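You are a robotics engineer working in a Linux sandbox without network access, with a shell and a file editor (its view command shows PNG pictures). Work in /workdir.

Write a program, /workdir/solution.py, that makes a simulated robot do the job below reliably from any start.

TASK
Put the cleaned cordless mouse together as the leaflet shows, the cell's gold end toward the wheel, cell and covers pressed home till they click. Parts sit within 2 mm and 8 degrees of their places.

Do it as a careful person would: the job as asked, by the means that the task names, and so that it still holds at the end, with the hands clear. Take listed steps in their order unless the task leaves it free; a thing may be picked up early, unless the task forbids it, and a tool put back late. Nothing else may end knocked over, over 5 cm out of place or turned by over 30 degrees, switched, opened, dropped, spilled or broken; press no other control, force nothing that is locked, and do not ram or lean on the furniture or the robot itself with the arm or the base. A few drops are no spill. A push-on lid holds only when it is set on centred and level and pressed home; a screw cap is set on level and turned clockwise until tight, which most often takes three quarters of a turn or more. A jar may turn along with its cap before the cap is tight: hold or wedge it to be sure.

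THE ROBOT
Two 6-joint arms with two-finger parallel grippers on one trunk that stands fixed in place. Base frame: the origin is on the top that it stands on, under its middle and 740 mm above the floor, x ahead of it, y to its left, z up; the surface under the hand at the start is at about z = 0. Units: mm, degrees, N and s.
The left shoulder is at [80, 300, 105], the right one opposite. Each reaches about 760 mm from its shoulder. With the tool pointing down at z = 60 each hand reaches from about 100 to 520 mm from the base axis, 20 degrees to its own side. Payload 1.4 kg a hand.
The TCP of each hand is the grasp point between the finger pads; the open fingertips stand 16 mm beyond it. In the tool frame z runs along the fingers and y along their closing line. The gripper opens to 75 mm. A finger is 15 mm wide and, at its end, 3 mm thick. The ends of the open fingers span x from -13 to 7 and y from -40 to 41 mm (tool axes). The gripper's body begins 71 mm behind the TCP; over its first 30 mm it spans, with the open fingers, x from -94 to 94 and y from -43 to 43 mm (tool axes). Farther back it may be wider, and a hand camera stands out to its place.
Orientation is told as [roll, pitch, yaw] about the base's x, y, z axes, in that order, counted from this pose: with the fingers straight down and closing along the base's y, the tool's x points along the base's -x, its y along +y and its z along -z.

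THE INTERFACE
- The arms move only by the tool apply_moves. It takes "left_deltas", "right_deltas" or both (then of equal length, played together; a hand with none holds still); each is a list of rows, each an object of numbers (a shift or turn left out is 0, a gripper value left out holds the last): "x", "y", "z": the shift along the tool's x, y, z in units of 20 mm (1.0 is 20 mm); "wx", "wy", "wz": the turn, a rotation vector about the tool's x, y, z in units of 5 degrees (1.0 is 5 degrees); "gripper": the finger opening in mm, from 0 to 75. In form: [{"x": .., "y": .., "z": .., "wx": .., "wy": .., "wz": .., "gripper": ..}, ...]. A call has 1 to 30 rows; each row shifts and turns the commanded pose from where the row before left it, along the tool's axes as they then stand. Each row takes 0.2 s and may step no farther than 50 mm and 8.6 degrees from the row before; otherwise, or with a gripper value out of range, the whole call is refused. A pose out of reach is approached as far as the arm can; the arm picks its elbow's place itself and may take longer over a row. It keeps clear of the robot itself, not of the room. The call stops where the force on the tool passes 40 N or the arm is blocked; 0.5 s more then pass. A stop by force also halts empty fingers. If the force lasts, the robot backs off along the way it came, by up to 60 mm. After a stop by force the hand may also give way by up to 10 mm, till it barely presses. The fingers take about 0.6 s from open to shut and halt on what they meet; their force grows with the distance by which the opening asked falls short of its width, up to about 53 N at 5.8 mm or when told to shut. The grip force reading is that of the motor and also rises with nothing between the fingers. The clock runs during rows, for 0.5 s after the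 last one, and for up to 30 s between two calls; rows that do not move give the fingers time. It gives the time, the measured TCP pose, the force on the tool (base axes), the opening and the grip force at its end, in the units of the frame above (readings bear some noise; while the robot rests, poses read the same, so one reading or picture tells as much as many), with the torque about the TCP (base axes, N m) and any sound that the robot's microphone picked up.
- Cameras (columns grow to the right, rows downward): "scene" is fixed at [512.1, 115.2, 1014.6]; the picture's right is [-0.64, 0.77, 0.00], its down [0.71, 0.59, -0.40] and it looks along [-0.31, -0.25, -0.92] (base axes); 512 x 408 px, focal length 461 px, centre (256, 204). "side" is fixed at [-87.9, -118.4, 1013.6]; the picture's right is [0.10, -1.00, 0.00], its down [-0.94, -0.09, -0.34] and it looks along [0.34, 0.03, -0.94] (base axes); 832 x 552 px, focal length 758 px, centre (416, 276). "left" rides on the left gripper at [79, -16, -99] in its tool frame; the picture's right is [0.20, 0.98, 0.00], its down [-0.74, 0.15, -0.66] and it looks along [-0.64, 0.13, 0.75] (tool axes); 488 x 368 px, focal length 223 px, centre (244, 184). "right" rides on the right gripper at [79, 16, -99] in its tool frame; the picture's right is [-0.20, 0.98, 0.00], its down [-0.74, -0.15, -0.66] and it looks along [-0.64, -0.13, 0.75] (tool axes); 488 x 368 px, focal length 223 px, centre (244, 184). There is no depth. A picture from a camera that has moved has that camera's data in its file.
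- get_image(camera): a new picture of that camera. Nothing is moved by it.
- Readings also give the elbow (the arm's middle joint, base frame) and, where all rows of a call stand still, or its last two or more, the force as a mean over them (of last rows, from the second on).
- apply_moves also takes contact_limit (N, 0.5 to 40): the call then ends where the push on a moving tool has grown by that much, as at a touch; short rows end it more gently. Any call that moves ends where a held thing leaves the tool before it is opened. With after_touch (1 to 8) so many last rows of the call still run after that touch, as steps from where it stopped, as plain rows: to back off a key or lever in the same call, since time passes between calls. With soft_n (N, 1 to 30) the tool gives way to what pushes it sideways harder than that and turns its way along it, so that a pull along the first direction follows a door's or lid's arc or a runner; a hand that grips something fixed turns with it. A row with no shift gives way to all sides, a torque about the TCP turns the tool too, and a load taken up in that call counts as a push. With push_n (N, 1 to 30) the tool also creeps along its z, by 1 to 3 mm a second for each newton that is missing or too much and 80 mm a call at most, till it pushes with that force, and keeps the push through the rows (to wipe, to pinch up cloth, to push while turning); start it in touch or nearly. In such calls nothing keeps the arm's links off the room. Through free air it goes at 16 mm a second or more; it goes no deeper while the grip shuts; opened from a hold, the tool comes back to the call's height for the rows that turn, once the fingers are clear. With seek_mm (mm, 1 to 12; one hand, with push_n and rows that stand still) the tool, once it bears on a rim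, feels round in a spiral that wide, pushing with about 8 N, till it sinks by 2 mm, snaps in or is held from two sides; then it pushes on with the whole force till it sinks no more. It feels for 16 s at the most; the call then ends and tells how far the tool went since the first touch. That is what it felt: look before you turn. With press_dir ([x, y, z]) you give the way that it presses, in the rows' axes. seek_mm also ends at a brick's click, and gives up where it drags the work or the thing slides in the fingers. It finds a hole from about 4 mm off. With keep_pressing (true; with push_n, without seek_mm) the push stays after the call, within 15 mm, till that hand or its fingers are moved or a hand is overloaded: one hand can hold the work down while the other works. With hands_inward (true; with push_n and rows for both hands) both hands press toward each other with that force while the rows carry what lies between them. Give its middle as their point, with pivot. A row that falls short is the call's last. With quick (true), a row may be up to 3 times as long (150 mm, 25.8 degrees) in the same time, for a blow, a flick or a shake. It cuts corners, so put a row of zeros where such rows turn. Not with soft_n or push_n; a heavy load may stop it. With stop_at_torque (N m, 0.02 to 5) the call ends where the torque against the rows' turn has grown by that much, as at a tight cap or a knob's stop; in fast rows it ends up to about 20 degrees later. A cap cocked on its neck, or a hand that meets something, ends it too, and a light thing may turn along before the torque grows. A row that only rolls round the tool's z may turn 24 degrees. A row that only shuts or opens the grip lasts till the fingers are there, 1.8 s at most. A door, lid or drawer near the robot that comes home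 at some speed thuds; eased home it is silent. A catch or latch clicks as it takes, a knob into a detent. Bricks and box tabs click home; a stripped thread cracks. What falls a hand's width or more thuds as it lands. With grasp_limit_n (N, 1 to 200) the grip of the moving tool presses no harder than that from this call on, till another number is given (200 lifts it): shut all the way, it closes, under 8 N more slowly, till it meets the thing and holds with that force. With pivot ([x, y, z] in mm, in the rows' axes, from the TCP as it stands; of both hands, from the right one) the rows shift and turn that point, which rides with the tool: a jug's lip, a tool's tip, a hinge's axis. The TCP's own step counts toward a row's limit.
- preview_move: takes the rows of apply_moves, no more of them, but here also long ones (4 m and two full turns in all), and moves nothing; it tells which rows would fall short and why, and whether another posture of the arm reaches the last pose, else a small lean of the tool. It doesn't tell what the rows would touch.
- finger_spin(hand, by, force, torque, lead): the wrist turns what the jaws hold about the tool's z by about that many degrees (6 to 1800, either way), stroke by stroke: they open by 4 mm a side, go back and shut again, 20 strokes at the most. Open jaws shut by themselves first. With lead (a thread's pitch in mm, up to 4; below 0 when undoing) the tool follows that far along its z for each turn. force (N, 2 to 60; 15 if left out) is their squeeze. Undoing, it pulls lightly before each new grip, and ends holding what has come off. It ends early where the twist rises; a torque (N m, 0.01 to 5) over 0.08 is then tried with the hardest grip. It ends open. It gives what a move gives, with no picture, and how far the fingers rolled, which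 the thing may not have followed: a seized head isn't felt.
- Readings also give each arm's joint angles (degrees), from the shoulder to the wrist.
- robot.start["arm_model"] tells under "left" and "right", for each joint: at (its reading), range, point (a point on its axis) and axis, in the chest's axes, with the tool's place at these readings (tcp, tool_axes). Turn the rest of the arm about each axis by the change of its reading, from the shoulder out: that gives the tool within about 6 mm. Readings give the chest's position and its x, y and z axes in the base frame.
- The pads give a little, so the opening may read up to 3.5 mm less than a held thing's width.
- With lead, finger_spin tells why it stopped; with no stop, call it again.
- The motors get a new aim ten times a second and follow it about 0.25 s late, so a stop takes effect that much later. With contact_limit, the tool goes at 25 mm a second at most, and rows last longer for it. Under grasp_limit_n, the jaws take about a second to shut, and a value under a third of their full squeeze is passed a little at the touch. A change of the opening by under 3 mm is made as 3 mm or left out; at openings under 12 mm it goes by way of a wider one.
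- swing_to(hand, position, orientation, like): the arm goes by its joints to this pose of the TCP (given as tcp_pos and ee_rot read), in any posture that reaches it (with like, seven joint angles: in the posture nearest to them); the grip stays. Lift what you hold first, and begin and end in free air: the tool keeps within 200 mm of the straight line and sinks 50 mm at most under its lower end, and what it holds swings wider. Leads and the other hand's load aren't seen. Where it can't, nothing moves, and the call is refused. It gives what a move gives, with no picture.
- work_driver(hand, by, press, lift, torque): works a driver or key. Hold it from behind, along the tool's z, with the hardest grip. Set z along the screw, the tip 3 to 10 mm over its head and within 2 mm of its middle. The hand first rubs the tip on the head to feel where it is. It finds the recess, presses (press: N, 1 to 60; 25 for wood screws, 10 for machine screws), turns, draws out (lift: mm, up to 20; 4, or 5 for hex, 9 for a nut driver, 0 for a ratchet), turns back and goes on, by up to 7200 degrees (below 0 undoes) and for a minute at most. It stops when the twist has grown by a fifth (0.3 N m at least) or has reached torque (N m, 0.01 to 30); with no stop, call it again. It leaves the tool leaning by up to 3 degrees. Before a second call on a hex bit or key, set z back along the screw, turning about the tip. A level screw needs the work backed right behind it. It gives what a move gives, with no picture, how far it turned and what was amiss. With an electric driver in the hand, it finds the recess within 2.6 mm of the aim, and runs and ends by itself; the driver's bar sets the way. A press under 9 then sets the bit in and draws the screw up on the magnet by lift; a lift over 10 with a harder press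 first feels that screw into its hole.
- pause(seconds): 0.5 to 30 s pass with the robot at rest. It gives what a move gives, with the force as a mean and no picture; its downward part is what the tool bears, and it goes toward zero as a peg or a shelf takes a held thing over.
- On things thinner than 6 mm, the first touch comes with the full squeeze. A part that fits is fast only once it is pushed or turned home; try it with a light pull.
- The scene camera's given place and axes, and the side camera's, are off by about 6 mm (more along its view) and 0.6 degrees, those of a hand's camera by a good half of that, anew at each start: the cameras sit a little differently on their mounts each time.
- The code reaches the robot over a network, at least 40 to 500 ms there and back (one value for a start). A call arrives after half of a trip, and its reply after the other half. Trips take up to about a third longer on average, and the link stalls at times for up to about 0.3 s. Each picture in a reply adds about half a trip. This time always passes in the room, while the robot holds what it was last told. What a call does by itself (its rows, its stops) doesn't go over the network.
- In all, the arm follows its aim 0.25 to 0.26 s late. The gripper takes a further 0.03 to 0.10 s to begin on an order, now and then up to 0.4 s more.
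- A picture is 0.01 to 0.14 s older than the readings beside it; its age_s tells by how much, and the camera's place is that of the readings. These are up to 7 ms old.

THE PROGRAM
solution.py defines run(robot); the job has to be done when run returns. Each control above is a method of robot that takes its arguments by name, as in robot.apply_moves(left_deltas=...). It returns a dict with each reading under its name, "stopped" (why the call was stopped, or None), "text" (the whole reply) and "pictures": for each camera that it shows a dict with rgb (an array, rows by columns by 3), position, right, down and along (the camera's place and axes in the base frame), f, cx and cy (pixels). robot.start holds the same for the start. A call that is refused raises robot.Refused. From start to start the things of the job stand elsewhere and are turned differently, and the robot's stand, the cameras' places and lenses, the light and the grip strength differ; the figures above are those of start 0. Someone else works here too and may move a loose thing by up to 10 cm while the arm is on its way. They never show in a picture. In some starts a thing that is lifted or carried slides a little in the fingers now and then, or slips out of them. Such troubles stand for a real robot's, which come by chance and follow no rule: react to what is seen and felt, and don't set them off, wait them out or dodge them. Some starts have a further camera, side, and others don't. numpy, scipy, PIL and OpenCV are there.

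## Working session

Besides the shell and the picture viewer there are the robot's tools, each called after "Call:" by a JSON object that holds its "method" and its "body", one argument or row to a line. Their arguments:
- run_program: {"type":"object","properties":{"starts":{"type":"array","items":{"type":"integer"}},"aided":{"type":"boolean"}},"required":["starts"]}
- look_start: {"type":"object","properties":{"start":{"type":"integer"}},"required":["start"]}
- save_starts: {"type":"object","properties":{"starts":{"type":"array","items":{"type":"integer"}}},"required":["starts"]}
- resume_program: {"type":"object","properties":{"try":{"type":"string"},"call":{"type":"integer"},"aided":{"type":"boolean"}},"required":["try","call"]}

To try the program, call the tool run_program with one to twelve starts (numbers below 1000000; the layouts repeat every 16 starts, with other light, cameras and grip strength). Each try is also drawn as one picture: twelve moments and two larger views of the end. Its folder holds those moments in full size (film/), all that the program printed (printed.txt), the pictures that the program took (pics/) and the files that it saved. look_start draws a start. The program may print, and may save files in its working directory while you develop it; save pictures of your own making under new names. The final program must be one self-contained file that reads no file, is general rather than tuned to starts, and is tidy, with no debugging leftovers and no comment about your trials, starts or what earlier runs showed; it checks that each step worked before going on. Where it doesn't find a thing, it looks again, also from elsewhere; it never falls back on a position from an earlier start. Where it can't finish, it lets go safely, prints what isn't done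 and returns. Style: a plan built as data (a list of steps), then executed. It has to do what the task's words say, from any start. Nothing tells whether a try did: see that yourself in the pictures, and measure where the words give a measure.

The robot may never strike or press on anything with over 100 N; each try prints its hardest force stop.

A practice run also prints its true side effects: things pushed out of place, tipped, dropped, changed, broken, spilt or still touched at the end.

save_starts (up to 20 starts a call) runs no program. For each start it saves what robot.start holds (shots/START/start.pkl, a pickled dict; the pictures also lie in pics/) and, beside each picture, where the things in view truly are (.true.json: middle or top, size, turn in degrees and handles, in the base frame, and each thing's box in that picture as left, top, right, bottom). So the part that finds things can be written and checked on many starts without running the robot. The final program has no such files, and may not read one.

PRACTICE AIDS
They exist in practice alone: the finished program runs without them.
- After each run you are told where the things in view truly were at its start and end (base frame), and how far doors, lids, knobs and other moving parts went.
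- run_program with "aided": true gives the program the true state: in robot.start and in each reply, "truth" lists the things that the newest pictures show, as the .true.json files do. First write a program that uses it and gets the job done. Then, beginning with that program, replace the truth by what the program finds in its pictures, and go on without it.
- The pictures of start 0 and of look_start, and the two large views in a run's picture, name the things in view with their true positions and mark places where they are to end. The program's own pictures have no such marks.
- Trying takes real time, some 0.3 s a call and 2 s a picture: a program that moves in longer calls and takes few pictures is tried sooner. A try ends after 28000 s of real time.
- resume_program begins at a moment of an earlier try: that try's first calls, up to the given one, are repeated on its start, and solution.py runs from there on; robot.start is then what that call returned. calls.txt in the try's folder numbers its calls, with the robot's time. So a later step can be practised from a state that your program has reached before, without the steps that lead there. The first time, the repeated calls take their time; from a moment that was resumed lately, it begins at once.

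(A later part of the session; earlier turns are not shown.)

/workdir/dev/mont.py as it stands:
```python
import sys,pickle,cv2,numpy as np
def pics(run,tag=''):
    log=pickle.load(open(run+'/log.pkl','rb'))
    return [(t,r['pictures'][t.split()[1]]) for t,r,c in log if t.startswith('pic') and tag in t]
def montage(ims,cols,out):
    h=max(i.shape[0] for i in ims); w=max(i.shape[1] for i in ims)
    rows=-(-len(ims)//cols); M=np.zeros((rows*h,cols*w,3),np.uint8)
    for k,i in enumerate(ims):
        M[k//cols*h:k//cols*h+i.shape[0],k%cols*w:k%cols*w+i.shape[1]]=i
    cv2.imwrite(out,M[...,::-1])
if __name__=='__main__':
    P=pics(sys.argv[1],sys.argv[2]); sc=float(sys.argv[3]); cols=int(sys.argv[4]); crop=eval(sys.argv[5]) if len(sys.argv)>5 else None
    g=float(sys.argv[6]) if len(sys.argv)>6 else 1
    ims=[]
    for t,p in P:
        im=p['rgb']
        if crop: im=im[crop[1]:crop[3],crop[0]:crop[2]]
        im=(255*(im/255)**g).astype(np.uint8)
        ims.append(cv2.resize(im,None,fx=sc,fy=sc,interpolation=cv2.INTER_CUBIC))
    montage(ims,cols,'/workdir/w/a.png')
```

```bash
cd /workdir/dev; cat p3_vision.py
```

```text
# ---------------------------------------------------------------- seeing

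# Each stuff's tone: brightness, red over green and blue over green, as logarithms relative to the
# table in the same picture. Rows: stuff, mean tone, spread.
TONES = [(TABLE, (-.2, .02, 0), (.35, .07, .06)), (SHELL, (-.9, .36, .22), (.5, .13, .11)),
         (BLACK, (-1.4, .35, .2), (.5, .16, .14)), (FINGER, (-1.2, .3, .15), (.4, .13, .1)),
         (WHITE, (0, .36, .14), (.4, .13, .1)), (CIRCUIT, (-.8, -.2, -.2), (.45, .3, .2)),
         (GOLD, (-.5, .6, -.7), (.55, .2, .45)), (BLUE, (-.8, -.1, .85), (.45, .3, .35)),
         (RED, (-.8, 1.6, .15), (.45, .55, .2)), (STEEL, (-.4, .25, .12), (.7, .18, .12)),
         (GREY, (-.8, .38, .25), (.5, .12, .1)), (BRIGHT, (0, .2, .1), (.4, .5, .4))]
COLOURS = np.array([(125, 190, 155), (66, 68, 72), (42, 42, 45), (48, 52, 50), (190, 190, 185), (35, 90, 50),
                    (160, 125, 50), (35, 55, 130), (160, 35, 35), (120, 135, 125), (80, 82, 88),
                    (160, 190, 170)], float)
SHADES = np.array([(1 / 3, 1, 0), (1 / 3, -1, -1.5), (1 / 3, 0, 1.5)])  # colour to lightness and two hues
LOOKS = COLOURS / COLOURS[TABLE] @ SHADES


@dataclass(eq=False)
class Body:
    """A model at a pose, with the pose that is expected of it and by how much it may differ."""
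    model: Model
    pose: np.ndarray
    spread: np.ndarray = None
    expected: np.ndarray = None
    fit: float = 0.0        # the share of its edges that the picture bears out


class Shot:
    """A picture, its camera's pose, and the known bodies that stand in the way."""

    def __init__(self, picture, camera=None, blockers=(), background=TABLE):
        self.rgb = picture['rgb'].astype(np.float32)
        self.focal, self.centre = picture['f'], np.array([picture['cx'], picture['cy']]) - 0.5
        self.camera = self.told_camera(picture) if camera is None else camera
        self.blockers, self.background = list(blockers), background
        self.table = self.table_colour()
        self.agreement = self.agreements(cv2.GaussianBlur(self.rgb, (0, 0), 0.6))
        grey = cv2.GaussianBlur(self.rgb.mean(2), (0, 0), 0.7)
        contrast = abs(grey / (cv2.medianBlur(grey.astype(np.uint8), 25) + 1.0) - 1)
        self.occupied = np.maximum(1 - self.agreement[TABLE], np.clip(5 * contrast - 0.5, 0, 1)).astype(np.float32)
        self.shades = ((self.rgb + 4) / self.table @ SHADES).astype(np.float32)
        self.visible = np.ones(self.rgb.shape[:2], np.float32)
        for body in blockers:
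            self.hide(body)

    @staticmethod
    def told_camera(picture):
        axes = np.array([picture['right'], picture['down'], picture['along']]).T
        return pose(Rotation.from_matrix(axes).as_matrix(), picture['position'])

    def table_colour(self):
        colours = cv2.blur(self.rgb, (5, 5))[::3, ::3].reshape(-1, 3) + 4
        red, blue = np.log(colours[:, ::2] / colours[:, 1:2]).T
        green = colours[(red < -0.17) & (red > -0.8) & (blue < 0.1) & (blue > -0.5) & (colours[:, 1] > 60)]
        if len(green) < 50:
            raise Trouble('the table is not in view')
        low, high = np.percentile(green[:, 1], [50, 90])
        return np.median(green[(green[:, 1] >= low) & (green[:, 1] <= high)], axis=0)

    def tones(self, colours):
        red, green, blue = np.moveaxis(np.log((np.maximum(colours, 0) + 4) / self.table), -1, 0)
        return np.stack([(red + green + blue) / 3, red - green, blue - green], -1)

    def agreements(self, colours):
        """For each stuff, from 0 to 1, how well the colours agree with it."""
        tones = self.tones(colours)
        misfit = np.full((BRIGHT + 1,) + tones.shape[:-1], np.inf, np.float32)
        for stuff, mean, spread in TONES:
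            misfit[stuff] = np.minimum(misfit[stuff], (((tones - mean) / spread) ** 2).sum(-1))
        return 1 / (1 + (np.maximum(misfit - 0.6 * misfit[:BRIGHT].min(0), 0) / 6) ** 2)

    def hide(self, body):
        for corners, _ in body.model.pieces:
            corners = apply(inverse(self.camera) @ body.pose, corners)
            if corners[:, 2].min() > 5:
                hull = cv2.convexHull(self.pixels(corners).round().astype(np.int32))
                cv2.fillConvexPoly(self.visible, hull, 0)

    def pixels(self, points):
        """Where points, given in the camera's frame, show in the picture."""
        return self.centre + self.focal * points[..., :2] / np.maximum(points[..., 2:], 1)

    def read(self, layer, points):
        """The values of a layer of the picture at a grid of points in the base frame."""
        pixels = self.pixels(apply(inverse(self.camera), points))
        return cv2.remap(layer, pixels.astype(np.float32), None, cv2.INTER_LINEAR)

    def cast(self, bodies, pixels):
        rays = np.c_[(pixels - self.centre) / self.focal, np.ones(len(pixels))]
        nearness, stuffs = np.zeros(len(rays)), np.full(len(rays), self.background)
        for body in bodies:
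            camera = inverse(body.pose) @ self.camera
            near, stuff = body.model.cast(camera[:3, 3], rays @ camera[:3, :3].T)
            nearness, stuffs = np.maximum(nearness, near), np.where(near > nearness, stuff, stuffs)
        return nearness, stuffs

    def slide(self, body, reach, others=()):
        """Shifts a body across the view, by up to reach, to where its colours agree best with the
        picture and the table shows all round it. Gives the agreement, from 0 to 1."""
        seen = inverse(self.camera) @ body.pose
        corners = self.pixels(apply(seen, body.model.points))
        step = max(np.ptp(corners, axis=0).max() / 44, 0.4)
        size = (np.ptp(corners, axis=0) / step).astype(int) + 9
        origin = corners.min(0) - 4 * step
        grid = origin + step * lattice(range(size[0]), range(size[1]))
        nearness, stuffs = (layer.reshape(size[::-1]) for layer in self.cast([body], grid.reshape(-1, 2)))
        inside = nearness > 0
        around = (cv2.dilate(inside.astype(np.uint8), np.ones((7, 7))) > 0) & ~inside
        if others:
            near, stuff = (layer.reshape(size[::-1]) for layer in self.cast(others, grid.reshape(-1, 2)))
            inside, stuffs = inside & (near < nearness), np.where(near > nearness, stuff, stuffs)
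        weights = np.where(inside, np.bincount(stuffs[inside], minlength=BRIGHT + 1)[stuffs] + 4.0, np.inf) ** -0.5
        weights = 0.65 * weights / max(weights.sum(), 1e-6) + 0.35 * around / max(around.sum(), 1)

        cells = int(reach * self.focal / max(seen[2, 3], 30) / step)
        window = origin + step * lattice(range(-cells, size[0] + cells), range(-cells, size[1] + cells))

        def correlate(layer, mask):
            layer = cv2.remap(layer, window.astype(np.float32), None, cv2.INTER_LINEAR)
            return cv2.matchTemplate(layer, mask.astype(np.float32), cv2.TM_CCORR)

        shown = correlate(self.visible, weights)
        agreed = sum(correlate(self.agreement[stuff] * self.visible, weights * (stuffs == stuff))
                     for stuff in np.unique(stuffs)) / (0.85 * shown + 0.15)
        area = (inside | around) / max((inside | around).sum(), 1)
        look = cv2.GaussianBlur(LOOKS[stuffs], (0, 0), 0.5 / step)
        look -= (look * area[..., None]).sum((0, 1))
        shades, shown = self.shades * self.visible[..., None], correlate(self.visible, area) + 1e-3
        variance = correlate((self.shades * shades).sum(2), area) + correlate(self.visible, area * (look ** 2).sum(2))
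        covariance = correlate(shades, look * area[..., None])
        for k in range(3):
            seen_sum, look_sum = correlate(shades[..., k], area), correlate(self.visible, area * look[..., k])
            variance -= (seen_sum ** 2 + look_sum ** 2) / shown
            covariance -= seen_sum * look_sum / shown
        alike = 2 * covariance / (variance + 0.003)
        scores = (agreed + alike) / 2
        body.parts = agreed.flat[scores.argmax()], alike.flat[scores.argmax()]
        _, best, _, at = cv2.minMaxLoc(scores)
        offset = (np.array(at) - cells) * step * seen[2, 3] / self.focal
        body.pose = shift(*self.camera[:3, :2] @ offset) @ body.pose
        return best

    def edges(self, body, scene, creases):
        """Points on the body's edges that should show: in its own frame, as pixels, the way across
        the edge, and the stuffs on the two sides."""
        model, seen = body.model, inverse(self.camera) @ body.pose
        one, other = (model.heights(inverse(seen)[:3, 3]) > 0)[model.edges[:, 2:].T]
        ends = model.points[model.edges[(one != other) | (one & other & model.sharp & creases), :2]]
        lines = np.diff(self.pixels(apply(seen, ends)), axis=1)[:, 0]
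        reached = np.cumsum(length(lines))
        stops = np.arange(0.5, reached[-1], max(1, reached[-1] / 2500))
        which = np.searchsorted(reached, stops)
        left = ((reached[which] - stops) / length(lines)[which])[:, None]
        points = ends[which, 0] * left + ends[which, 1] * (1 - left)
        pixels, depth = self.pixels(apply(seen, points)), apply(seen, points)[:, 2]
        across = unit(lines[which, ::-1] * (1, -1))
        nearness, stuffs = (layer.reshape(4, -1) for layer in self.cast(
            scene, np.vstack([pixels + offset * across for offset in (-0.03, 0.03, -0.8, 0.8)])))
        depths = 1 / np.maximum(nearness[:2], 1e-6)
        bend = abs(nearness[2:].sum(0) - nearness[:2].sum(0)) * depth * self.focal
        real = (stuffs[0] != stuffs[1]) | creases & ((np.ptp(depths, axis=0) > 0.7) | (bend > 0.4))
        keep = (real & (depths.min(0) > depth - 0.3) & (stuffs[:2] == stuffs[2:]).all(0)
                & (pixels > 3).all(1) & (pixels < np.subtract(self.rgb.shape[1::-1], 4)).all(1))
        return points[keep], pixels[keep], across[keep], stuffs[:2, keep]

    def offsets(self, pixels, across, stuffs, reach):
        """How far across each expected edge the picture has one between those stuffs, and how surely."""
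        offsets = np.arange(-4 * reach - 8, 4 * reach + 9) / 4
        line = pixels[:, None] + across[:, None] * offsets[:, None]
        colours = sum(cv2.remap(self.rgb, (line + side * across[:, None, ::-1] * (1, -1)).astype(np.float32),
                                None, cv2.INTER_CUBIC, borderMode=cv2.BORDER_REPLICATE)
                      for side in (-0.7, 0, 0.7)) / 3
        rows, offsets = np.arange(len(pixels)), offsets[8:-8]
        before, after = self.agreements(colours)[stuffs, rows]
        agreed = np.maximum(before[:, :-16], before[:, 3:-13]) * np.maximum(after[:, 16:], after[:, 13:-3])
        change = colours[:, 10:-6] - colours[:, 6:-10]
        contrast, strength = COLOURS[stuffs[1]] - COLOURS[stuffs[0]], length(change)
        faint = length(contrast) < 40
        right_way = faint[:, None] | ((unit(change) * unit(contrast)[:, None]).sum(-1) > -0.1)
        peaks = strength * right_way * (strength >= np.roll(strength, 1, 1)) * (strength > np.roll(strength, -1, 1))
        best = 1 + (np.sqrt(peaks) * agreed * np.exp(-(offsets / reach) ** 2 * 0.8))[:, 1:-1].argmax(1)
        left, middle, right = (strength[rows, best + k] for k in (-1, 0, 1))
        found = offsets[best] + np.clip(0.5 * (left - right) / np.minimum(left - 2 * middle + right, -1e-6), -1, 1) / 4
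        return found, np.clip((peaks[rows, best] - 5) / 25, 0, 1) * agreed[rows, best] * np.where(faint, 0.5, 1), faint

    def fit(self, bodies, reaches=(4, 3, 2, 1.5, 1.5)):
        """Adjusts the bodies' poses until their edges lie on the picture's."""
        for body in bodies:
            body.expected = body.pose if body.expected is None else body.expected
        for reach, body in itertools.product(reaches, bodies):
            points, pixels, across, stuffs = self.edges(body, bodies + self.blockers, reach < 3)
            if len(points) < 12:
                body.fit = 0.0
                continue
            found, sure, faint = self.offsets(pixels, across, stuffs, reach)
            seen = inverse(self.camera) @ body.pose
            spots = apply(seen, points)
            slope = np.c_[across, -(across * spots[:, :2]).sum(1) / spots[:, 2]] * self.focal / spots[:, 2:]
            slope = slope @ seen[:3, :3]
            slopes = np.c_[slope, np.radians(np.cross(points, slope))]
            prior, back = body.spread ** -2.0, untwist(inverse(body.pose) @ body.expected)
            step = np.zeros(6)
            for scale in np.maximum(0.3, reach / 3 * 0.7 ** np.arange(6)):
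                weights = sure / (1 + ((found - slopes @ step) / scale) ** 2) ** 2 / scale ** 2 / 3
                body.information = slopes.T @ (slopes * weights[:, None]) + np.diag(prior)
                step = np.linalg.solve(body.information, slopes.T @ (weights * found) + prior * back)
            body.pose = body.pose @ twist(step)
            borne_out = (abs(found - slopes @ step) < 0.7) & (sure > 0.1)
            body.fit = (borne_out & ~faint).sum() / ((~faint).sum() + 5)

    def spots(self, part, count):
        """The places on the table that look most like a lone thing of the part's size and colours."""
        grid = lattice(WORK_X, WORK_Y, [part.rest + part.top / 2])[:, :, 0]
        occupied = self.read(self.occupied * self.visible, grid)
        size = part.radius / (WORK_X[1] - WORK_X[0])
        radii = length(lattice(*[np.arange(-int(2.2 * size), int(2.2 * size) + 1)] * 2)) / size
        disc, ring = radii < 0.9, (radii > 1.5) & (radii < 2.2)
        scores = cv2.filter2D(occupied, -1, disc / disc.sum() - 1.5 * ring / ring.sum())
        scores = cv2.GaussianBlur(scores, (0, 0), 0.2 * size)
        peaks = (scores == cv2.dilate(scores, np.ones((int(size) * 2 + 1,) * 2))) & (scores > 0.1)
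        return grid[peaks][np.argsort(-scores[peaks])[:count], :2]

    def find(self, part, spots):
        """The best match for the part lying at one of these spots: (agreement, body), or (0, None)."""
        matches = []
        for x, y in spots:
            trials = [Body(part.model, flat(x, y, part.rest, yaw)) for yaw in range(0, 180 if part is WHEEL else 360, 15)]
            scores = np.array([self.slide(body, 8 + part.radius / 2) for body in trials])
            peaks = (scores >= np.roll(scores, 1)) & (scores >= np.roll(scores, -1))
            matches += [(scores[k], trials[k]) for k in np.flatnonzero(peaks)]
        matches.sort(key=lambda match: -match[0])
        best = (0.0, None)
        for score, body in matches[:5]:
            if score > max(matches[0][0] - 0.15, 0.45):
                self.ground(body, part)
                self.slide(body, 4)
                body.spread = part.spread(8, 8, 5, 2, 2, 10)
                self.fit([body])
                score = 0.7 * self.slide(body, 0) + 0.3 * body.fit
                best = max(best, (score, body), key=lambda match: match[0])
        return best

    def ground(self, body, part):
        """Moves a body along the line of sight until it rests on the table."""
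        sight = body.pose[:3, 3] - self.camera[:3, 3]
        body.pose = shift(*sight * (part.rest - body.pose[2, 3]) / sight[2]) @ body.pose


WORK_X, WORK_Y = np.arange(0, 540, 2.0), np.arange(-450, 450, 2.0)  # the stretch of table that is searched


def find_leaflet(shot):
    """The leaflet's stand as a body, found by its foot and its lower sides; None if it is not in view."""
    def edge_points(inset):
        up = np.linspace(15, 110, 6)
        foot = [(inset * 0.45 if inset > 0 else inset, y, max(inset, 0) * 0.89) for y in np.linspace(-195, 195, 22)]
        return np.array(foot + [(0.45 * s, side * (210 - inset), 0.89 * s) for s in up for side in (-1, 1)])

    paper = cv2.dilate(shot.agreement[WHITE] * (1 - shot.agreement[TABLE]), np.ones((3, 3)))

    def search(xs, ys, yaws, inset):
        places = lattice(xs, ys, [0]).reshape(-1, 1, 3)
        scores = [sum(shot.read(layer, places + apply(turn(z=yaw), edge_points(side * inset))).mean(1)
                      for layer, side in ((paper, 1), (shot.agreement[TABLE], -1))) / 2 for yaw in yaws]
        k, i = np.unravel_index(np.argmax(scores), np.shape(scores))
        return scores[k][i], places[i, 0, 0], places[i, 0, 1], yaws[k]

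    _, x, y, yaw = search(np.arange(320, 700, 10), np.arange(-420, 420, 14), np.arange(-48, 49, 4), 14)
    score, x, y, yaw = search(x + np.arange(-20, 21, 2), y + np.arange(-20, 21, 3), yaw + np.arange(-5, 6), 4)
    return Body(LEAFLET, flat(x, y, 0, yaw), fit=score) if score > 0.7 else None
```

```bash
cd /workdir/dev; cat p4_arm.py
```

```text
# ---------------------------------------------------------------- moving

DOWN = np.diag([-1.0, 1.0, -1.0, 1.0])                    # the tool with its fingers straight down
JOINTS = [0, 1, 3, 4, 5, 6]                               # of the seven readings, those that move
STIFFNESS = np.radians([80, 80, 80, 10, 10, 10]) * 1000   # N mm for each degree off its aim
JERK = np.array([0.12, 0.18, 0.16, 0.15, 0.13, 0.1])      # by how much a joint's slip misses its aim
SUBSETS = np.array(list(itertools.product((False, True), repeat=6)))[1:]
# Balls (x, y, z, radius) that hold the camera, the gripper's body, the wrist and the fingers.
HAND = np.array([(82, 0, -108, 36), (-8, 40, -72, 26), (-8, -40, -72, 26), (-70, 40, -72, 26), (-70, -40, -72, 26),
                 (-44, 0, -125, 35), (-44, 0, -185, 45), (-4, 38, 4, 10), (-4, -38, 4, 10)], float)


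def distance_to_rod(points, start, end):
    along = np.subtract(end, start)
    share = np.clip((points - start) @ along / (along @ along), 0, 1)
    return length(points - start - share[:, None] * along)


class Arm:
    """One arm with its gripper and camera. Its joints stick and slip, so each is aimed past its goal
    by the lag that it has lately shown in that direction."""

    def __init__(self, robot, side):
        self.robot, self.side = robot, side
        self.outward = 1 if side == 'left' else -1
        model = robot.start['arm_model'][side]
        chest = np.array(robot.start['chest position'])
        self.zero, self.limits = np.array(model['at'])[JOINTS], np.array(model['range'])[JOINTS]
        self.points, self.axes = np.array(model['point'])[JOINTS] + chest, unit(np.array(model['axis'])[JOINTS])
        self.flange = pose(Rotation.from_matrix(np.transpose(model['tool_axes'])).as_matrix(), model['tcp'] + chest)
        self.joints = self.zero
        self.note(robot.start)
        self.aim = self.tool
        self.lag = np.array([[0.45, 1.15, 0.75, 0.75, 0.8, 0.8], [-0.45, -1.65, -0.7, -1.1, -0.8, -0.9]])
        self.mount = inverse(self.tool) @ Shot.told_camera(robot.start['pictures'][side])
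        self.parked = False
        self.held = self.in_hand = None  # the part in the fingers and its pose in the tool's frame
        self.sounds = ''

    def chain(self, joints):
        """The tool's pose, and a point and the direction of each joint's axis."""
        link, points, axes = np.eye(4), [], []
        for point, axis, angle in zip(self.points, self.axes, joints - self.zero):
            points.append(apply(link, point))
            axes.append(link[:3, :3] @ axis)
            step = turn(*axis * angle)
            step[:3, 3] = point - step[:3, :3] @ point
            link = link @ step
        return link @ self.flange, np.array(points), np.array(axes)

    def tool_at(self, joints):
        return self.chain(joints)[0]

    def jacobian(self, joints):
        """The tool's pose, and its shift and turn for a degree of each joint."""
        tool, points, axes = self.chain(joints)
        return tool, np.vstack([np.radians(np.cross(axes, tool[:3, 3] - points)).T, axes.T])

    def solve(self, goal, joints=None):
        """The joint angles for a pose of the tool, or None."""
        if joints is None:
            x, y, _ = apply(goal, (-44, 0, -166)) - self.points[0]
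            heading = np.degrees(np.arctan2(y, x))
            joints = self.zero.copy()
            joints[0] = heading * self.axes[0, 2]
            joints[5] = wrap(yaw_of(goal @ DOWN) - heading) * np.sign(self.axes[5, 2])
        for _ in range(20):
            tool, jacobian = self.jacobian(joints)
            error = gap(tool, goal)
            if length(error) < 0.01:
                return joints
            step = np.linalg.solve(jacobian.T @ jacobian + 0.002 * np.eye(6), jacobian.T @ error)
            joints = joints + step * min(1, 25 / abs(step).max())
        return None

    def margin(self, joints):
        """How far the joints are from the ends of their ranges."""
        return -np.inf if joints is None else min(*joints - self.limits[:, 0], *self.limits[:, 1] - joints)

    def clearance(self, joints, leaflet):
        """The room between the hand and the table or leaflet, and between the hand and the robot."""
        tool, points, _ = self.chain(joints)
        centres = np.vstack([apply(tool, HAND[:, :3]), points[3], (points[2] + points[3]) / 2])
        radii = np.r_[HAND[:, 3], 50, 45]
        room = (centres[:7, 2] - radii[:7]).min() - 10
        if leaflet is not None:
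            outside = apply(inverse(leaflet.pose), centres) @ LEAFLET.planes[:, :3].T + LEAFLET.planes[:, 3]
            room = min(room, (outside.max(1) - radii).min())
        base = self.points[0] * (1, 1, 0)
        rods = [((0, 0, 0), (-20, 0, 600), 22), ((0, 0, 0), (0, 0, 20), 52),
                (base, base + (0, 0, 105), 55), (points[1], points[2], 45)]
        return room, min((distance_to_rod(centres, *rod[:2]) - rod[2] - radii)[:9].min() for rod in rods)

    def note(self, reply):
        rotation = Rotation.from_euler('xyz', reply[self.side + '_ee_rot'], degrees=True).as_matrix()
        self.tool = pose(rotation, reply[self.side + '_tcp_pos']) @ DOWN
        read = np.array(reply[self.side + '_joint angles'])[JOINTS]
        solved = self.solve(self.tool, read)
        self.joints = read if solved is None else solved
        self.opening = reply[self.side + '_grip_width']

    @staticmethod
    def row(start, end):
        step = untwist(inverse(start) @ end) / (20, 20, 20, 5, 5, 5)
        return dict(zip(('x', 'y', 'z', 'wx', 'wy', 'wz'), map(float, step)))

    def send(self, rows, **options):
        for first in range(0, len(rows), 30):
            reply = self.robot.apply_moves(**{self.side + '_deltas': rows[first:first + 30]}, **options)
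            self.note(reply)
            self.sounds += ' '.join(line for line in reply['text'].splitlines() if 'click' in line)
            if reply['stopped'] or 'out of reach' in reply['text']:
                self.regain()
                raise Trouble(f"the {self.side} arm was stopped ({reply['stopped'] or 'out of reach'})")

    def regain(self):
        """After a stop the arm's aim is not known: lifts the hand and sets the aim anew."""
        up = self.row(self.tool, shift(z=12) @ self.tool)
        self.note(self.robot.apply_moves(**{self.side + '_deltas': [up] * 4 + [{}]}))
        self.aim = self.tool
        angles = Rotation.from_matrix((self.aim @ DOWN)[:3, :3]).as_euler('xyz', degrees=True)
        try:
            self.robot.swing_to(hand=self.side, position=self.aim[:3, 3].tolist(), orientation=angles.tolist(),
                                like=np.insert(self.joints, 2, 0).tolist())
        except self.robot.Refused:
            pass
        self.note(self.robot.pause(seconds=1))

    def play(self, aims, opening=None):
        """Gives the motors these joint angles, one after the other."""
        rows = []
        for joints in aims:
            start, goal = self.aim, self.tool_at(joints)
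            whole = untwist(inverse(start) @ goal)
            count = 1 + int(max(length(whole[:3]) / 48, length(whole[3:]) / 8.3))
            for k in range(1, count + 1):
                step = start @ twist(whole * k / count)
                rows.append(self.row(self.aim, step))
                self.aim = step
        if opening is not None:
            rows[0]['gripper'] = float(opening)
        self.send(rows + [{}])

    def follow(self, path, opening=None, touching=False):
        """Takes the joints along a path, with their lag made up for."""
        before, lead, aims = self.joints, self.lag.mean(0), []
        way = np.zeros(6)
        for joints in path:
            way = np.where(abs(joints - before) > 0.01, np.sign(joints - before), way)
            lead = np.where(way > 0, self.lag[0], np.where(way < 0, self.lag[1], lead))
            if not aims:
                aims += [before + 0.8 * lead] * 2
            aims.append(joints + lead)
            before = joints
        start = self.joints
        self.parked = False
        self.play(aims, opening)
        if not touching:
            moving = np.flatnonzero((way != 0) & (way * (path[-1] - start) > 0))
            change = np.clip(path[-1] - self.joints, -0.8, 0.8)
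            self.lag[(way[moving] < 0).astype(int), moving] += 0.45 * change[moving]
            self.lag = np.clip(self.lag, [[-0.3], [-3]], [[3], [0.3]])

    def line(self, goal, step=6):
        """The joints' path that takes the tool straight to a pose."""
        whole, joints, path = untwist(inverse(self.tool) @ goal), self.joints, []
        count = 2 + int(max(length(whole[:3]) / step, length(whole[3:]) / 4))
        for k in range(1, count + 1):
            joints = self.solve(self.tool @ twist(whole * k / count), joints)
            if self.margin(joints) < -0.5:
                raise Trouble(f'the {self.side} arm cannot reach far enough')
            path.append(joints)
        return path

    def settle(self, goal, tolerance):
        """Brings the tool to a pose within a tolerance (shifts and turns along the base's axes).
        Every joint that moves slips by chance, so the last steps are made with as few as will do."""
        if length(gap(self.tool, goal)[:3]) > 6:
            self.follow(self.line(goal))
        for _ in range(7):
            if (abs(gap(self.tool, goal)) < tolerance).all():
                return
            effect = self.jacobian(self.joints)[1] / np.array(tolerance)[:, None]
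            wanted = effect @ (self.line(goal)[-1] - self.joints)
            steps = [np.linalg.lstsq(effect * subset, wanted, rcond=None)[0] * subset for subset in SUBSETS]
            misses = [((effect @ step - wanted) ** 2).sum() + ((effect * JERK * subset) ** 2).sum()
                      for step, subset in zip(steps, SUBSETS)]
            self.follow([self.joints + steps[np.argmin(misses)]])

    def lean(self, force):
        """Pushes straight down with a force on what the tool touches, then eases off.
        Gives the height at which the tool stood under the load."""
        start = self.joints
        give = -force * np.degrees(self.jacobian(start)[1][2]) / STIFFNESS
        lead = np.where(give > 0, self.lag[0], self.lag[1]) * np.minimum(abs(give), 1)
        self.play([start + lead + give * share for share in (0.15, 0.3, 0.5, 0.7, 0.85, 1, 1, 1)])
        height = self.tool[2, 3]
        self.play([self.joints + give * share for share in (0.6, 0.3, 0.1, 0)])
        return height

    def fingers(self, opening, squeeze=200):
        self.send([{'gripper': float(opening)}] + [{}] * 3, grasp_limit_n=squeeze)

    def allows(self, path):
        """Whether the robot's own guard lets the arm take this path and move a little about its end."""
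        picks = np.unique(np.linspace(0, len(path) - 1, 22).round().astype(int))
        poses = [self.aim] + [self.tool_at(path[k]) for k in picks]
        poses += [shift(*offset) @ poses[-1] for offset in ((7, 0, 0), (0, 7, 0), (-7, 0, 0), (0, -7, 0))]
        rows = [self.row(start, end) for start, end in zip(poses, poses[1:])]
        return 'would meet' not in self.robot.preview_move(**{self.side + '_deltas': rows})['text']

    def look(self, blockers=()):
        picture = self.robot.get_image(camera=self.side)['pictures'][self.side]
        fingers = Body(finger_model(self.opening), self.tool)
        return Shot(picture, self.tool @ self.mount, [fingers, *blockers])

    def calibrate(self, picture):
        """Finds where the camera sits on the hand from how it sees the open fingers."""
        shot = Shot(picture, self.mount, background=BRIGHT)
        fingers = Body(finger_model(self.opening, -40), np.eye(4), np.array([3, 3, 3, 0.2, 0.2, 0.2]), np.eye(4))
        shot.slide(fingers, 12)
        shot.fit([fingers], (6, 5, 4, 3, 3, 3))
        if fingers.fit > 0.5:
            self.mount = inverse(fingers.pose) @ self.mount
        return fingers.fit > 0.5
```

```bash
cd /workdir/dev; cat p5_job.py p9_dev.py dv.py
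```

```text
# ---------------------------------------------------------------- the job

HOVER = 45                                     # height over a grip or a seat at which the hand travels
COARSE = (2.5, 2.5, 3, 3, 3, 3)
GRIPS = [(side, pitch) for pitch in (0, 12, -12, 23, -23, 33, -33) for side in (1, -1)]


def hold(point, side, pitch):
    """The tool's pose in a part's frame, with the fingertips at a point, the camera toward the
    part's nose (side 1) or tail (-1), and the hand tipped about the fingers' closing line."""
    lift = shift(z=5.5 * abs(np.sin(np.radians(pitch))))
    return lift @ flat(*point, -90 * side) @ DOWN @ turn(y=pitch) @ shift(*-FINGERTIPS)


def levelled(place):
    return flat(*place[:3, 3], yaw_of(place))


class Bench:
    """The two arms, and what is known about the things on the table."""

    def __init__(self, robot):
        self.robot = robot
        self.arms = [Arm(robot, side) for side in ('left', 'right')]
        self.places = {}                       # where each loose part was last seen
        self.fitted = {BOTTOM: np.eye(4)}      # the parts in the mouse, with their poses in the shell
        self.mouse = BOTTOM
        self.leaflet = find_leaflet(Shot(robot.start['pictures']['scene']))
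        self.taken = np.zeros((0, 2))          # points of the table on which something lies

    # ---- getting about

    def effort(self, arm, tool):
        """How awkward it is for an arm to come down to a pose of the tool; infinite if it cannot."""
        low = arm.solve(tool)
        high = arm.solve(shift(z=HOVER) @ tool, low) if arm.margin(low) > 3 else None
        margin = min(arm.margin(low), arm.margin(high))
        if margin < 3:
            return np.inf
        room, own = np.minimum(arm.clearance(low, self.leaflet), arm.clearance(high, self.leaflet))
        if room < 8 or own < -15:
            return np.inf
        return max(0, 12 - margin) + max(0, 30 - room) / 2 + max(0, 25 - own) + max(0, low[1] - 30) / 5

    def routes(self, arm, goal):
        """Joint paths to a pose that keep clear of the room, the directest first."""
        def raised(joints, height):
            tool = arm.tool_at(joints)
            for lift in np.arange(max(height - tool[2, 3], 0), 0, -10):
                higher = arm.solve(shift(z=lift) @ tool, joints)
                if arm.margin(higher) > 1:
                    return higher
            return joints

        def leg(start, end):
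            tools = [arm.tool_at(start + (end - start) * share) for share in np.linspace(0, 1, 5)]
            steps = sum(max(length(gap(a, b)[:3]) / 28, length(gap(a, b)[3:]) / 5) for a, b in zip(tools, tools[1:]))
            shares = np.linspace(0, np.pi, int(steps) + 4)[1:]
            return [start + (end - start) * (1 - np.cos(share)) / 2 for share in shares] if steps > 0.05 else []

        end = arm.solve(goal)
        if arm.margin(end) < 0:
            return
        height = 62 if arm.held else 75
        first, last = raised(arm.joints, height), raised(end, height)
        folded = [arm.solve(flat(*arm.points[0, :2], 0, 0) @ flat(radius, 0, 110, 0) @ DOWN) for radius in (250, 330)]
        detours = [[]] + [[np.r_[heading, middle[1:5], roll] for heading, roll in stops] for middle in folded
                          for stops in ([(last[0], last[5])], [(first[0], first[5]), (last[0], last[5])],
                                        [(first[0], first[5]), (0, first[5]), (0, last[5]), (last[0], last[5])])]
        least = min(12, *(arm.clearance(joints, self.leaflet)[0] - 1 for joints in (arm.joints, end)))
        for detour in detours:
            stops = [arm.joints, first, *detour, last, end]
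            path = sum((leg(a, b) for a, b in zip(stops, stops[1:])), []) + [end]
            if all(arm.clearance(joints, self.leaflet)[0] > least for joints in path):
                yield path

    def travel(self, arm, goal, opening=None, then=None):
        """Takes one hand to a pose with the other arm out of its way. Gives False if there is no
        way there, or none from there on to the pose 'then'."""
        for other in self.arms:
            if other is not arm:
                self.park(other)
        return self.go(arm, goal, opening, then)

    def go(self, arm, goal, opening=None, then=None):
        for path in self.routes(arm, goal):
            if arm.allows(path if then is None else path + [arm.solve(then, path[-1])]):
                arm.follow(path, opening)
                return True
        return False

    def park(self, arm):
        if not arm.parked:
            if not self.go(arm, flat(*arm.points[0, :2], 0, 85 * arm.outward) @ shift(230, 0, 120) @ DOWN):
                raise Trouble(f'the {arm.side} arm finds no way to its rest')
            arm.parked = True

    # ---- looking

    def survey(self):
        """Finds the loose parts, the mouse and the free table in a picture of the whole scene."""
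        for arm in self.arms:
            self.park(arm)
        shot = Shot(self.robot.get_image(camera='scene')['pictures']['scene'])
        self.leaflet = find_leaflet(shot) or self.leaflet
        grid = lattice(WORK_X[::2], WORK_Y[::2], [6])[:, :, 0]
        self.taken = grid[shot.read(1 - shot.occupied, grid) < 0.4][:, :2]
        if self.leaflet:
            shot.hide(self.leaflet)
        self.places = {}
        for part in [self.mouse] + [part for part in PARTS if part not in self.fitted]:
            score, body = shot.find(part, shot.spots(part, 7))
            note('survey', part.name, score, body and body.pose, shot=shot, bodies=[body])
            if score > 0.58:
                self.places[part] = flat(*body.pose[:2, 3], part.rest, yaw_of(body.pose))

    def spot(self, arm, part, blockers=()):
        """Looks for a part with a hand's camera, first where it is thought to be. Gives its body or None."""
        shot = arm.look(blockers)
        score, body = 0, None
        if part in self.places:
            body = Body(part.model, self.places[part], part.spread(8, 8, 5, 2, 2, 10))
            shot.slide(body, 25)
            shot.fit([body], (6, 4, 3, 2, 1.5, 1.5))
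            score = 0.7 * shot.slide(body, 0) + 0.3 * body.fit
        if score < 0.7:
            score, body = max((score, body), shot.find(part, shot.spots(part, 4)), key=lambda match: match[0])
        note('spot', part.name, score, body and body.pose, shot=shot, bodies=[body])
        if score < 0.55:
            self.places.pop(part, None)
            return None
        self.places[part] = body.pose
        return body

    def locate(self, part):
        if part not in self.places:
            self.survey()
        if part not in self.places:
            raise Trouble(f'the {part.name} was not found')
        return flat(*self.places[part][:2, 3], part.rest, yaw_of(self.places[part]))

    # ---- taking up and setting down

    def seats(self, part, mouse):
        return [mouse @ shift(*part.seat)] + [mouse @ flat(*part.seat, 180)] * (part is WHEEL)

    def grips(self, part, place, goals):
        """The ways to take a part, the easiest first: (effort, arm, side, pitch). Those that do not
        let it be put to one of the goals without a new grip come last."""
        options = []
        for arm, (side, pitch) in itertools.product(self.arms, GRIPS):
            grip = hold(part.grip, side, pitch)
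            effort = self.effort(arm, place @ grip) + abs(pitch) + 2 * arm.parked
            if effort < np.inf:
                onward = min([self.effort(arm, goal @ grip) + 3 * abs(pitch) for goal in goals] + [200])
                options.append((effort + onward, arm, side, pitch))
        return sorted(options, key=lambda option: option[0])

    def take(self, part, goals=()):
        """Takes a part up from the table. Gives the arm that holds it."""
        for _ in range(4):
            place = self.locate(part)
            for _, arm, side, pitch in self.grips(part, place, goals)[:8]:
                grip = hold(part.grip, side, pitch)
                if self.travel(arm, shift(z=HOVER + 10) @ place @ grip, min(75, part.width + 22), place @ grip):
                    break
            else:
                raise Trouble(f'no hand reaches the {part.name}')
            note('take', part.name, arm.side, side, pitch)
            body = self.spot(arm, part)
            if body is not None:
                off = gap(place, levelled(body.pose))
                if length(off[:2]) < 25 and abs(off[5]) < 15:
                    break
        else:
            raise Trouble(f'the {part.name} is not where it was seen')

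        clear = part.top - part.grip[2] + 6
        for height, tolerance in ((clear, (2.5, 2.5, 4, 3, 3, 3)), (0, (1.3, 1.3, 1.1, 2.5, 2.5, 2.5))):
            for attempt in range(4):
                goal = shift(*apply(body.pose, part.grip) + (0, 0, height)) @ turn(z=yaw_of(body.pose)) @ shift(*np.negative(part.grip)) @ grip
                note('near', gap(arm.tool, goal))
                if attempt and (abs(gap(arm.tool, goal)) < 1.3 * np.array(tolerance)).all():
                    break
                arm.settle(goal, tolerance)
                body = self.track(arm, part, body)
        arm.fingers(0, part.squeeze)
        note('gripped', arm.opening)
        if not part.width - 4.5 < arm.opening < part.width + 2.5:
            self.let_go(arm, part)
            raise Trouble(f'the grip on the {part.name} failed')
        arm.held = part
        offset = (inverse(body.pose) @ arm.tool @ inverse(grip))[:3, 3]
        arm.in_hand = inverse(grip) @ shift(0, -offset[1], -offset[2])
        self.places.pop(part)
        self.taken = self.taken[length(self.taken - place[:2, 3]) > 1.4 * part.radius + 14]
        arm.follow(arm.line(shift(z=HOVER - 10) @ arm.tool))
        return arm

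    def track(self, arm, part, body):
        """The part's body once more, after a short move of the hand."""
        shot = arm.look()
        body = Body(part.model, body.pose, part.spread(3, 3, 2, 1.5, 1.5, 3))
        score = shot.slide(body, 8)
        shot.fit([body])
        note('track', part.name, score, body.fit, untwist(inverse(body.expected) @ body.pose), shot=shot, bodies=[body])
        if body.fit < 0.3:
            self.places.pop(part, None)
            raise Trouble(f'the {part.name} was lost from view')
        self.places[part] = body.pose
        return body

    def let_go(self, arm, part):
        arm.held = None
        arm.fingers(min(75, part.width + 13))
        arm.follow(arm.line(shift(z=HOVER - 5) @ arm.tool))

    def free_places(self, part, yaws):
        """Poses on the free table within reach of both arms, with the room round each."""
        rim = part.model.points[ConvexHull(part.model.points[:, :2]).vertices]
        others = self.taken
        if part in self.places:
            others = others[length(others - self.places[part][:2, 3]) > 1.4 * part.radius + 14]
        tree = cKDTree(np.vstack([others, (0, 0)]))
        for x, y, yaw in itertools.product(range(170, 360, 20), range(-160, 161, 20), yaws):
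            place = flat(x, y, part.rest, yaw)
            room = tree.query(apply(place, np.vstack([rim, rim / 2, (0, 0, 0)]))[:, :2])[0].min()
            if room > 18:
                yield place, room

    def set_down(self, arm, places):
        """Puts what the hand holds on the table, at the first of these poses that it can reach."""
        part = arm.held
        reachable = (place for place in places if self.effort(arm, place @ inverse(arm.in_hand)) < 30)
        for place in itertools.islice(reachable, 8):
            goal = place @ inverse(arm.in_hand)
            if self.travel(arm, shift(z=HOVER) @ goal, then=goal):
                arm.follow(arm.line(shift(z=10) @ goal))
                arm.follow(arm.line(shift(z=-9) @ goal, 3), touching=True)
                self.places[part] = place
                self.let_go(arm, part)
                return
        raise Trouble(f'there is no place for the {part.name}')

    def awkwardness(self, place):
        """How badly the arms could work on the mouse if it lay there."""
        return sum(min(40, max(self.effort(arm, place @ hold((0, y, 16), side, 0)) for y in (-22, 30)))
                   for arm in self.arms for side in (1, -1))

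    # ---- the steps

    def set_out(self, part):
        """Lays the shell where both hands can work on it."""
        place = self.locate(part)
        options = [(self.awkwardness(spot) + max(0, 40 - room), spot) for spot, room in self.free_places(part, range(0, 180, 15))
                   if abs(spot[1, 3]) < 90 and abs(yaw_of(spot) - 90) < 50]
        options.sort(key=lambda option: option[0])
        note('set out', self.awkwardness(place), [(round(a), p[:2, 3], round(yaw_of(p))) for a, p in options[:3]])
        if self.awkwardness(place) < options[0][0] + 10:
            return
        places = [spot @ turn(z=yaw) for _, spot in options[:150] for yaw in (0, 180)]
        self.set_down(self.take(part, places[:2]), places)

    def fit(self, part):
        """Puts a part into its seat in the mouse."""
        arm = self.take(part, self.seats(part, self.locate(self.mouse)))
        place = self.locate(self.mouse)
        seat = min(self.seats(part, np.eye(4)), key=lambda seat: self.effort(arm, place @ seat @ inverse(arm.in_hand)))
        goal = place @ seat @ inverse(arm.in_hand)
        if self.effort(arm, goal) == np.inf or not self.travel(arm, shift(z=HOVER) @ goal, then=goal):
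            spots = sorted(self.free_places(part, range(0, 360, 30)), key=lambda option: length(option[0][:2, 3] - (240, 0)) - 2 * min(option[1], 45))
            self.set_down(arm, (spot for spot, _ in spots if min([200] + [o[0] for o in self.grips(part, spot, self.seats(part, place))]) < 40))
            raise Trouble(f'the {part.name} needs another grip')
        mouse = self.spot(arm, self.mouse, [Body(part.model, arm.tool @ arm.in_hand)])
        if mouse is None:
            raise Trouble('the mouse is not where it was seen')
        mouse = self.watch(arm, mouse, 10)
        for offset, tolerance in part.way_in:
            for attempt in range(7):
                goal = mouse.pose @ shift(*offset) @ seat @ inverse(arm.in_hand)
                off = gap(arm.tool @ arm.in_hand, goal @ arm.in_hand)
                note('station', offset, off)
                if length(off[:2]) < tolerance and abs(off[2]) < 2.5 and length(off[3:]) < 2:
                    break
                arm.settle(goal, (0.55 * tolerance, 0.55 * tolerance, 1.5, 1, 1, 0.8))
                mouse = self.watch(arm, mouse, 5)
        goal = mouse.pose @ shift(*offset[:2], -3) @ seat @ inverse(arm.in_hand)
        arm.follow(arm.line(goal, 2), touching=True)
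        mouse = self.watch(arm, mouse, 4)
        note('down', untwist(inverse(mouse.pose @ seat) @ arm.tool @ arm.in_hand), arm.sounds)
        if part.press:
            for force in (6, 15, 28):
                z = arm.tool[2, 3]
                h = arm.lean(force)
                mouse = self.watch(arm, mouse, 4)
                note('leant', force, h - z, untwist(inverse(mouse.pose @ seat) @ arm.tool @ arm.in_hand), arm.sounds)
        self.let_go(arm, part)
        shot = arm.look()
        body = Body(part.model, mouse.pose @ seat, part.spread(2, 2, 2, 4, 4, 4))
        mouse.expected = None
        shot.slide(mouse, 6, [body])
        body.pose = mouse.pose @ seat
        shot.fit([mouse, body])
        note('check', untwist(inverse(mouse.pose @ seat) @ body.pose), mouse.fit, body.fit, shot=shot, bodies=[mouse, body])
        self.fitted[part] = seat
        pieces = sum((moved(each.model.pieces, place) for each, place in self.fitted.items()), [])
        self.places.pop(self.mouse)
        self.mouse = replace(BOTTOM, name='mouse', model=Model(pieces))
        self.places[self.mouse] = mouse.pose

    def watch(self, arm, mouse, reach):
        """Measures the mouse and the part in the fingers in one picture. Gives the mouse's body."""
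        part, shot = arm.held, arm.look()
        held = Body(part.model, arm.tool @ arm.in_hand, part.spread(0.6, 2, 2, 4, 1.5, 2))
        mouse = Body(mouse.model, mouse.pose, np.array([2, 2, 2, 1, 1, 1.5]))
        held.expected, mouse.expected = held.pose, mouse.pose
        a = shot.slide(held, reach / 2, [mouse])
        b = shot.slide(mouse, reach, [held])
        shot.fit([mouse, held])
        note('watch', (a, b), (mouse.fit, held.fit), untwist(inverse(mouse.expected) @ mouse.pose), untwist(inverse(held.expected) @ held.pose), shot=shot, bodies=[mouse, held])
        arm.in_hand = inverse(arm.tool) @ held.pose
        self.places[self.mouse] = mouse.pose
        return mouse


PLAN = [(Bench.set_out, BOTTOM), (Bench.fit, BOARD), (Bench.fit, WHEEL), (Bench.fit, CELL),
        (Bench.fit, BUTTON_COVER), (Bench.fit, PALM_COVER)]


def run(robot):
    bench = Bench(robot)
    for arm in bench.arms:
        arm.calibrate(robot.start['pictures'][arm.side])
    for step, part in PLAN:
        for attempt in range(3):
            try:
                step(bench, part)
                break
            except Trouble as trouble:
                note('TROUBLE', trouble)
                if any(arm.held for arm in bench.arms):
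                    return
    for arm in bench.arms:
        bench.park(arm)


# ---- development only
import pickle, time, traceback
CALLS, NOTES = [], []
def _fmt(a):
    if isinstance(a, np.ndarray) and a.shape == (4, 4): return f'<{a[0,3]:.1f} {a[1,3]:.1f} {a[2,3]:.1f} yaw {yaw_of(a):.1f} tilt {tilt_of(a):.1f}>'
    if isinstance(a, np.ndarray): return '[' + ' '.join(f'{x:.1f}' for x in a.ravel()) + ']'
    if isinstance(a, (float, np.floating)): return f'{a:.2f}'
    if isinstance(a, (tuple, list)): return '(' + ' '.join(map(_fmt, a)) + ')'
    return str(a)
def note(*args, shot=None, bodies=()):
    text = f'{len(CALLS)} ' + ' '.join(map(_fmt, args))
    entry = dict(text=text, call=len(CALLS), kind=args[0])
    if shot is not None:
        pic = max([i for i, c in enumerate(CALLS) if c[0] == 'get_image'], default=None)
        pack = lambda bs: [(b.model.pieces, b.pose.copy(), b.spread, b.expected) for b in bs if b is not None]
        entry.update(pic=pic, camera=shot.camera, blockers=pack(shot.blockers), bodies=pack(bodies))
    NOTES.append(entry)
class Recorder:
    def __init__(self, robot): self._r = robot; self.start = robot.start; self.Refused = robot.Refused
    def __getattr__(self, name):
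        def call(**kw):
            try: reply = getattr(self._r, name)(**kw)
            except self._r.Refused as e:
                CALLS.append((name, kw, ('refused', str(e)))); raise
            CALLS.append((name, kw, reply)); return reply
        return call
_run = run
def run(robot):
    t = time.process_time()
    try: _run(Recorder(robot))
    except Exception: note('CRASH', traceback.format_exc()); print(traceback.format_exc()[-600:])
    note('cpu', time.process_time() - t)
    open('notes.txt', 'w').write('\n'.join(n['text'] for n in NOTES) + '\n')
    pickle.dump((robot.start, CALLS, NOTES), open('log.pkl', 'wb'))
"""dev helpers"""
import pickle,glob,json,time
exec(''.join(open(f'/workdir/dev/{n}.py').read() for n in('p1_geometry','p2_models','p3_vision')))
np.set_printoptions(precision=2,suppress=True,linewidth=220)
TN={'bottom shell':'mouse bottom shell','board':'mouse board','wheel':'mouse wheel','cell':'penlight cell','button cover':'button cover','palm cover':'palm cover'}
def truth(n):
    T={}
    for f in glob.glob(f'/workdir/shots/{n}/pics/*.true.json'):
        d=json.load(open(f)); d=d if isinstance(d,list) else d.get('things',d)
        for t in d:
            if t['centre'][1]<440: T[t['name']]=t
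    return T
def draw(shot,bodies,size=None,out=400,at=None,g=0.6,text=''):
    X=apply(inverse(shot.camera),apply(bodies[0].pose,bodies[0].model.points.mean(0)) if at is None else at)
    size=size or np.ptp(bodies[0].model.points,axis=0).max()*1.7
    c=shot.pixels(X); k=out/(size*shot.focal/X[2]); M=np.array([[k,0,out/2-k*c[0]],[0,k,out/2-k*c[1]]])
    im=cv2.warpAffine((255*(shot.rgb/255)**g).astype(np.uint8),M,(out,out),flags=cv2.INTER_CUBIC)
    for b,col in zip(bodies,[(255,0,255),(255,255,0),(0,255,255)]*3):
        for p in np.round(shot.edges(b,list(bodies)+shot.blockers,True)[1]*k+M[:,2]).astype(int):
            if 0<=p[0]<out-1 and 0<=p[1]<out-1: im[p[1]:p[1]+1+(k>4),p[0]:p[0]+1+(k>4)]=col
    cv2.putText(im,text,(3,14),0,.45,(0,0,0),3); cv2.putText(im,text,(3,14),0,.45,(255,255,255),1)
    return im
from mont import montage
```

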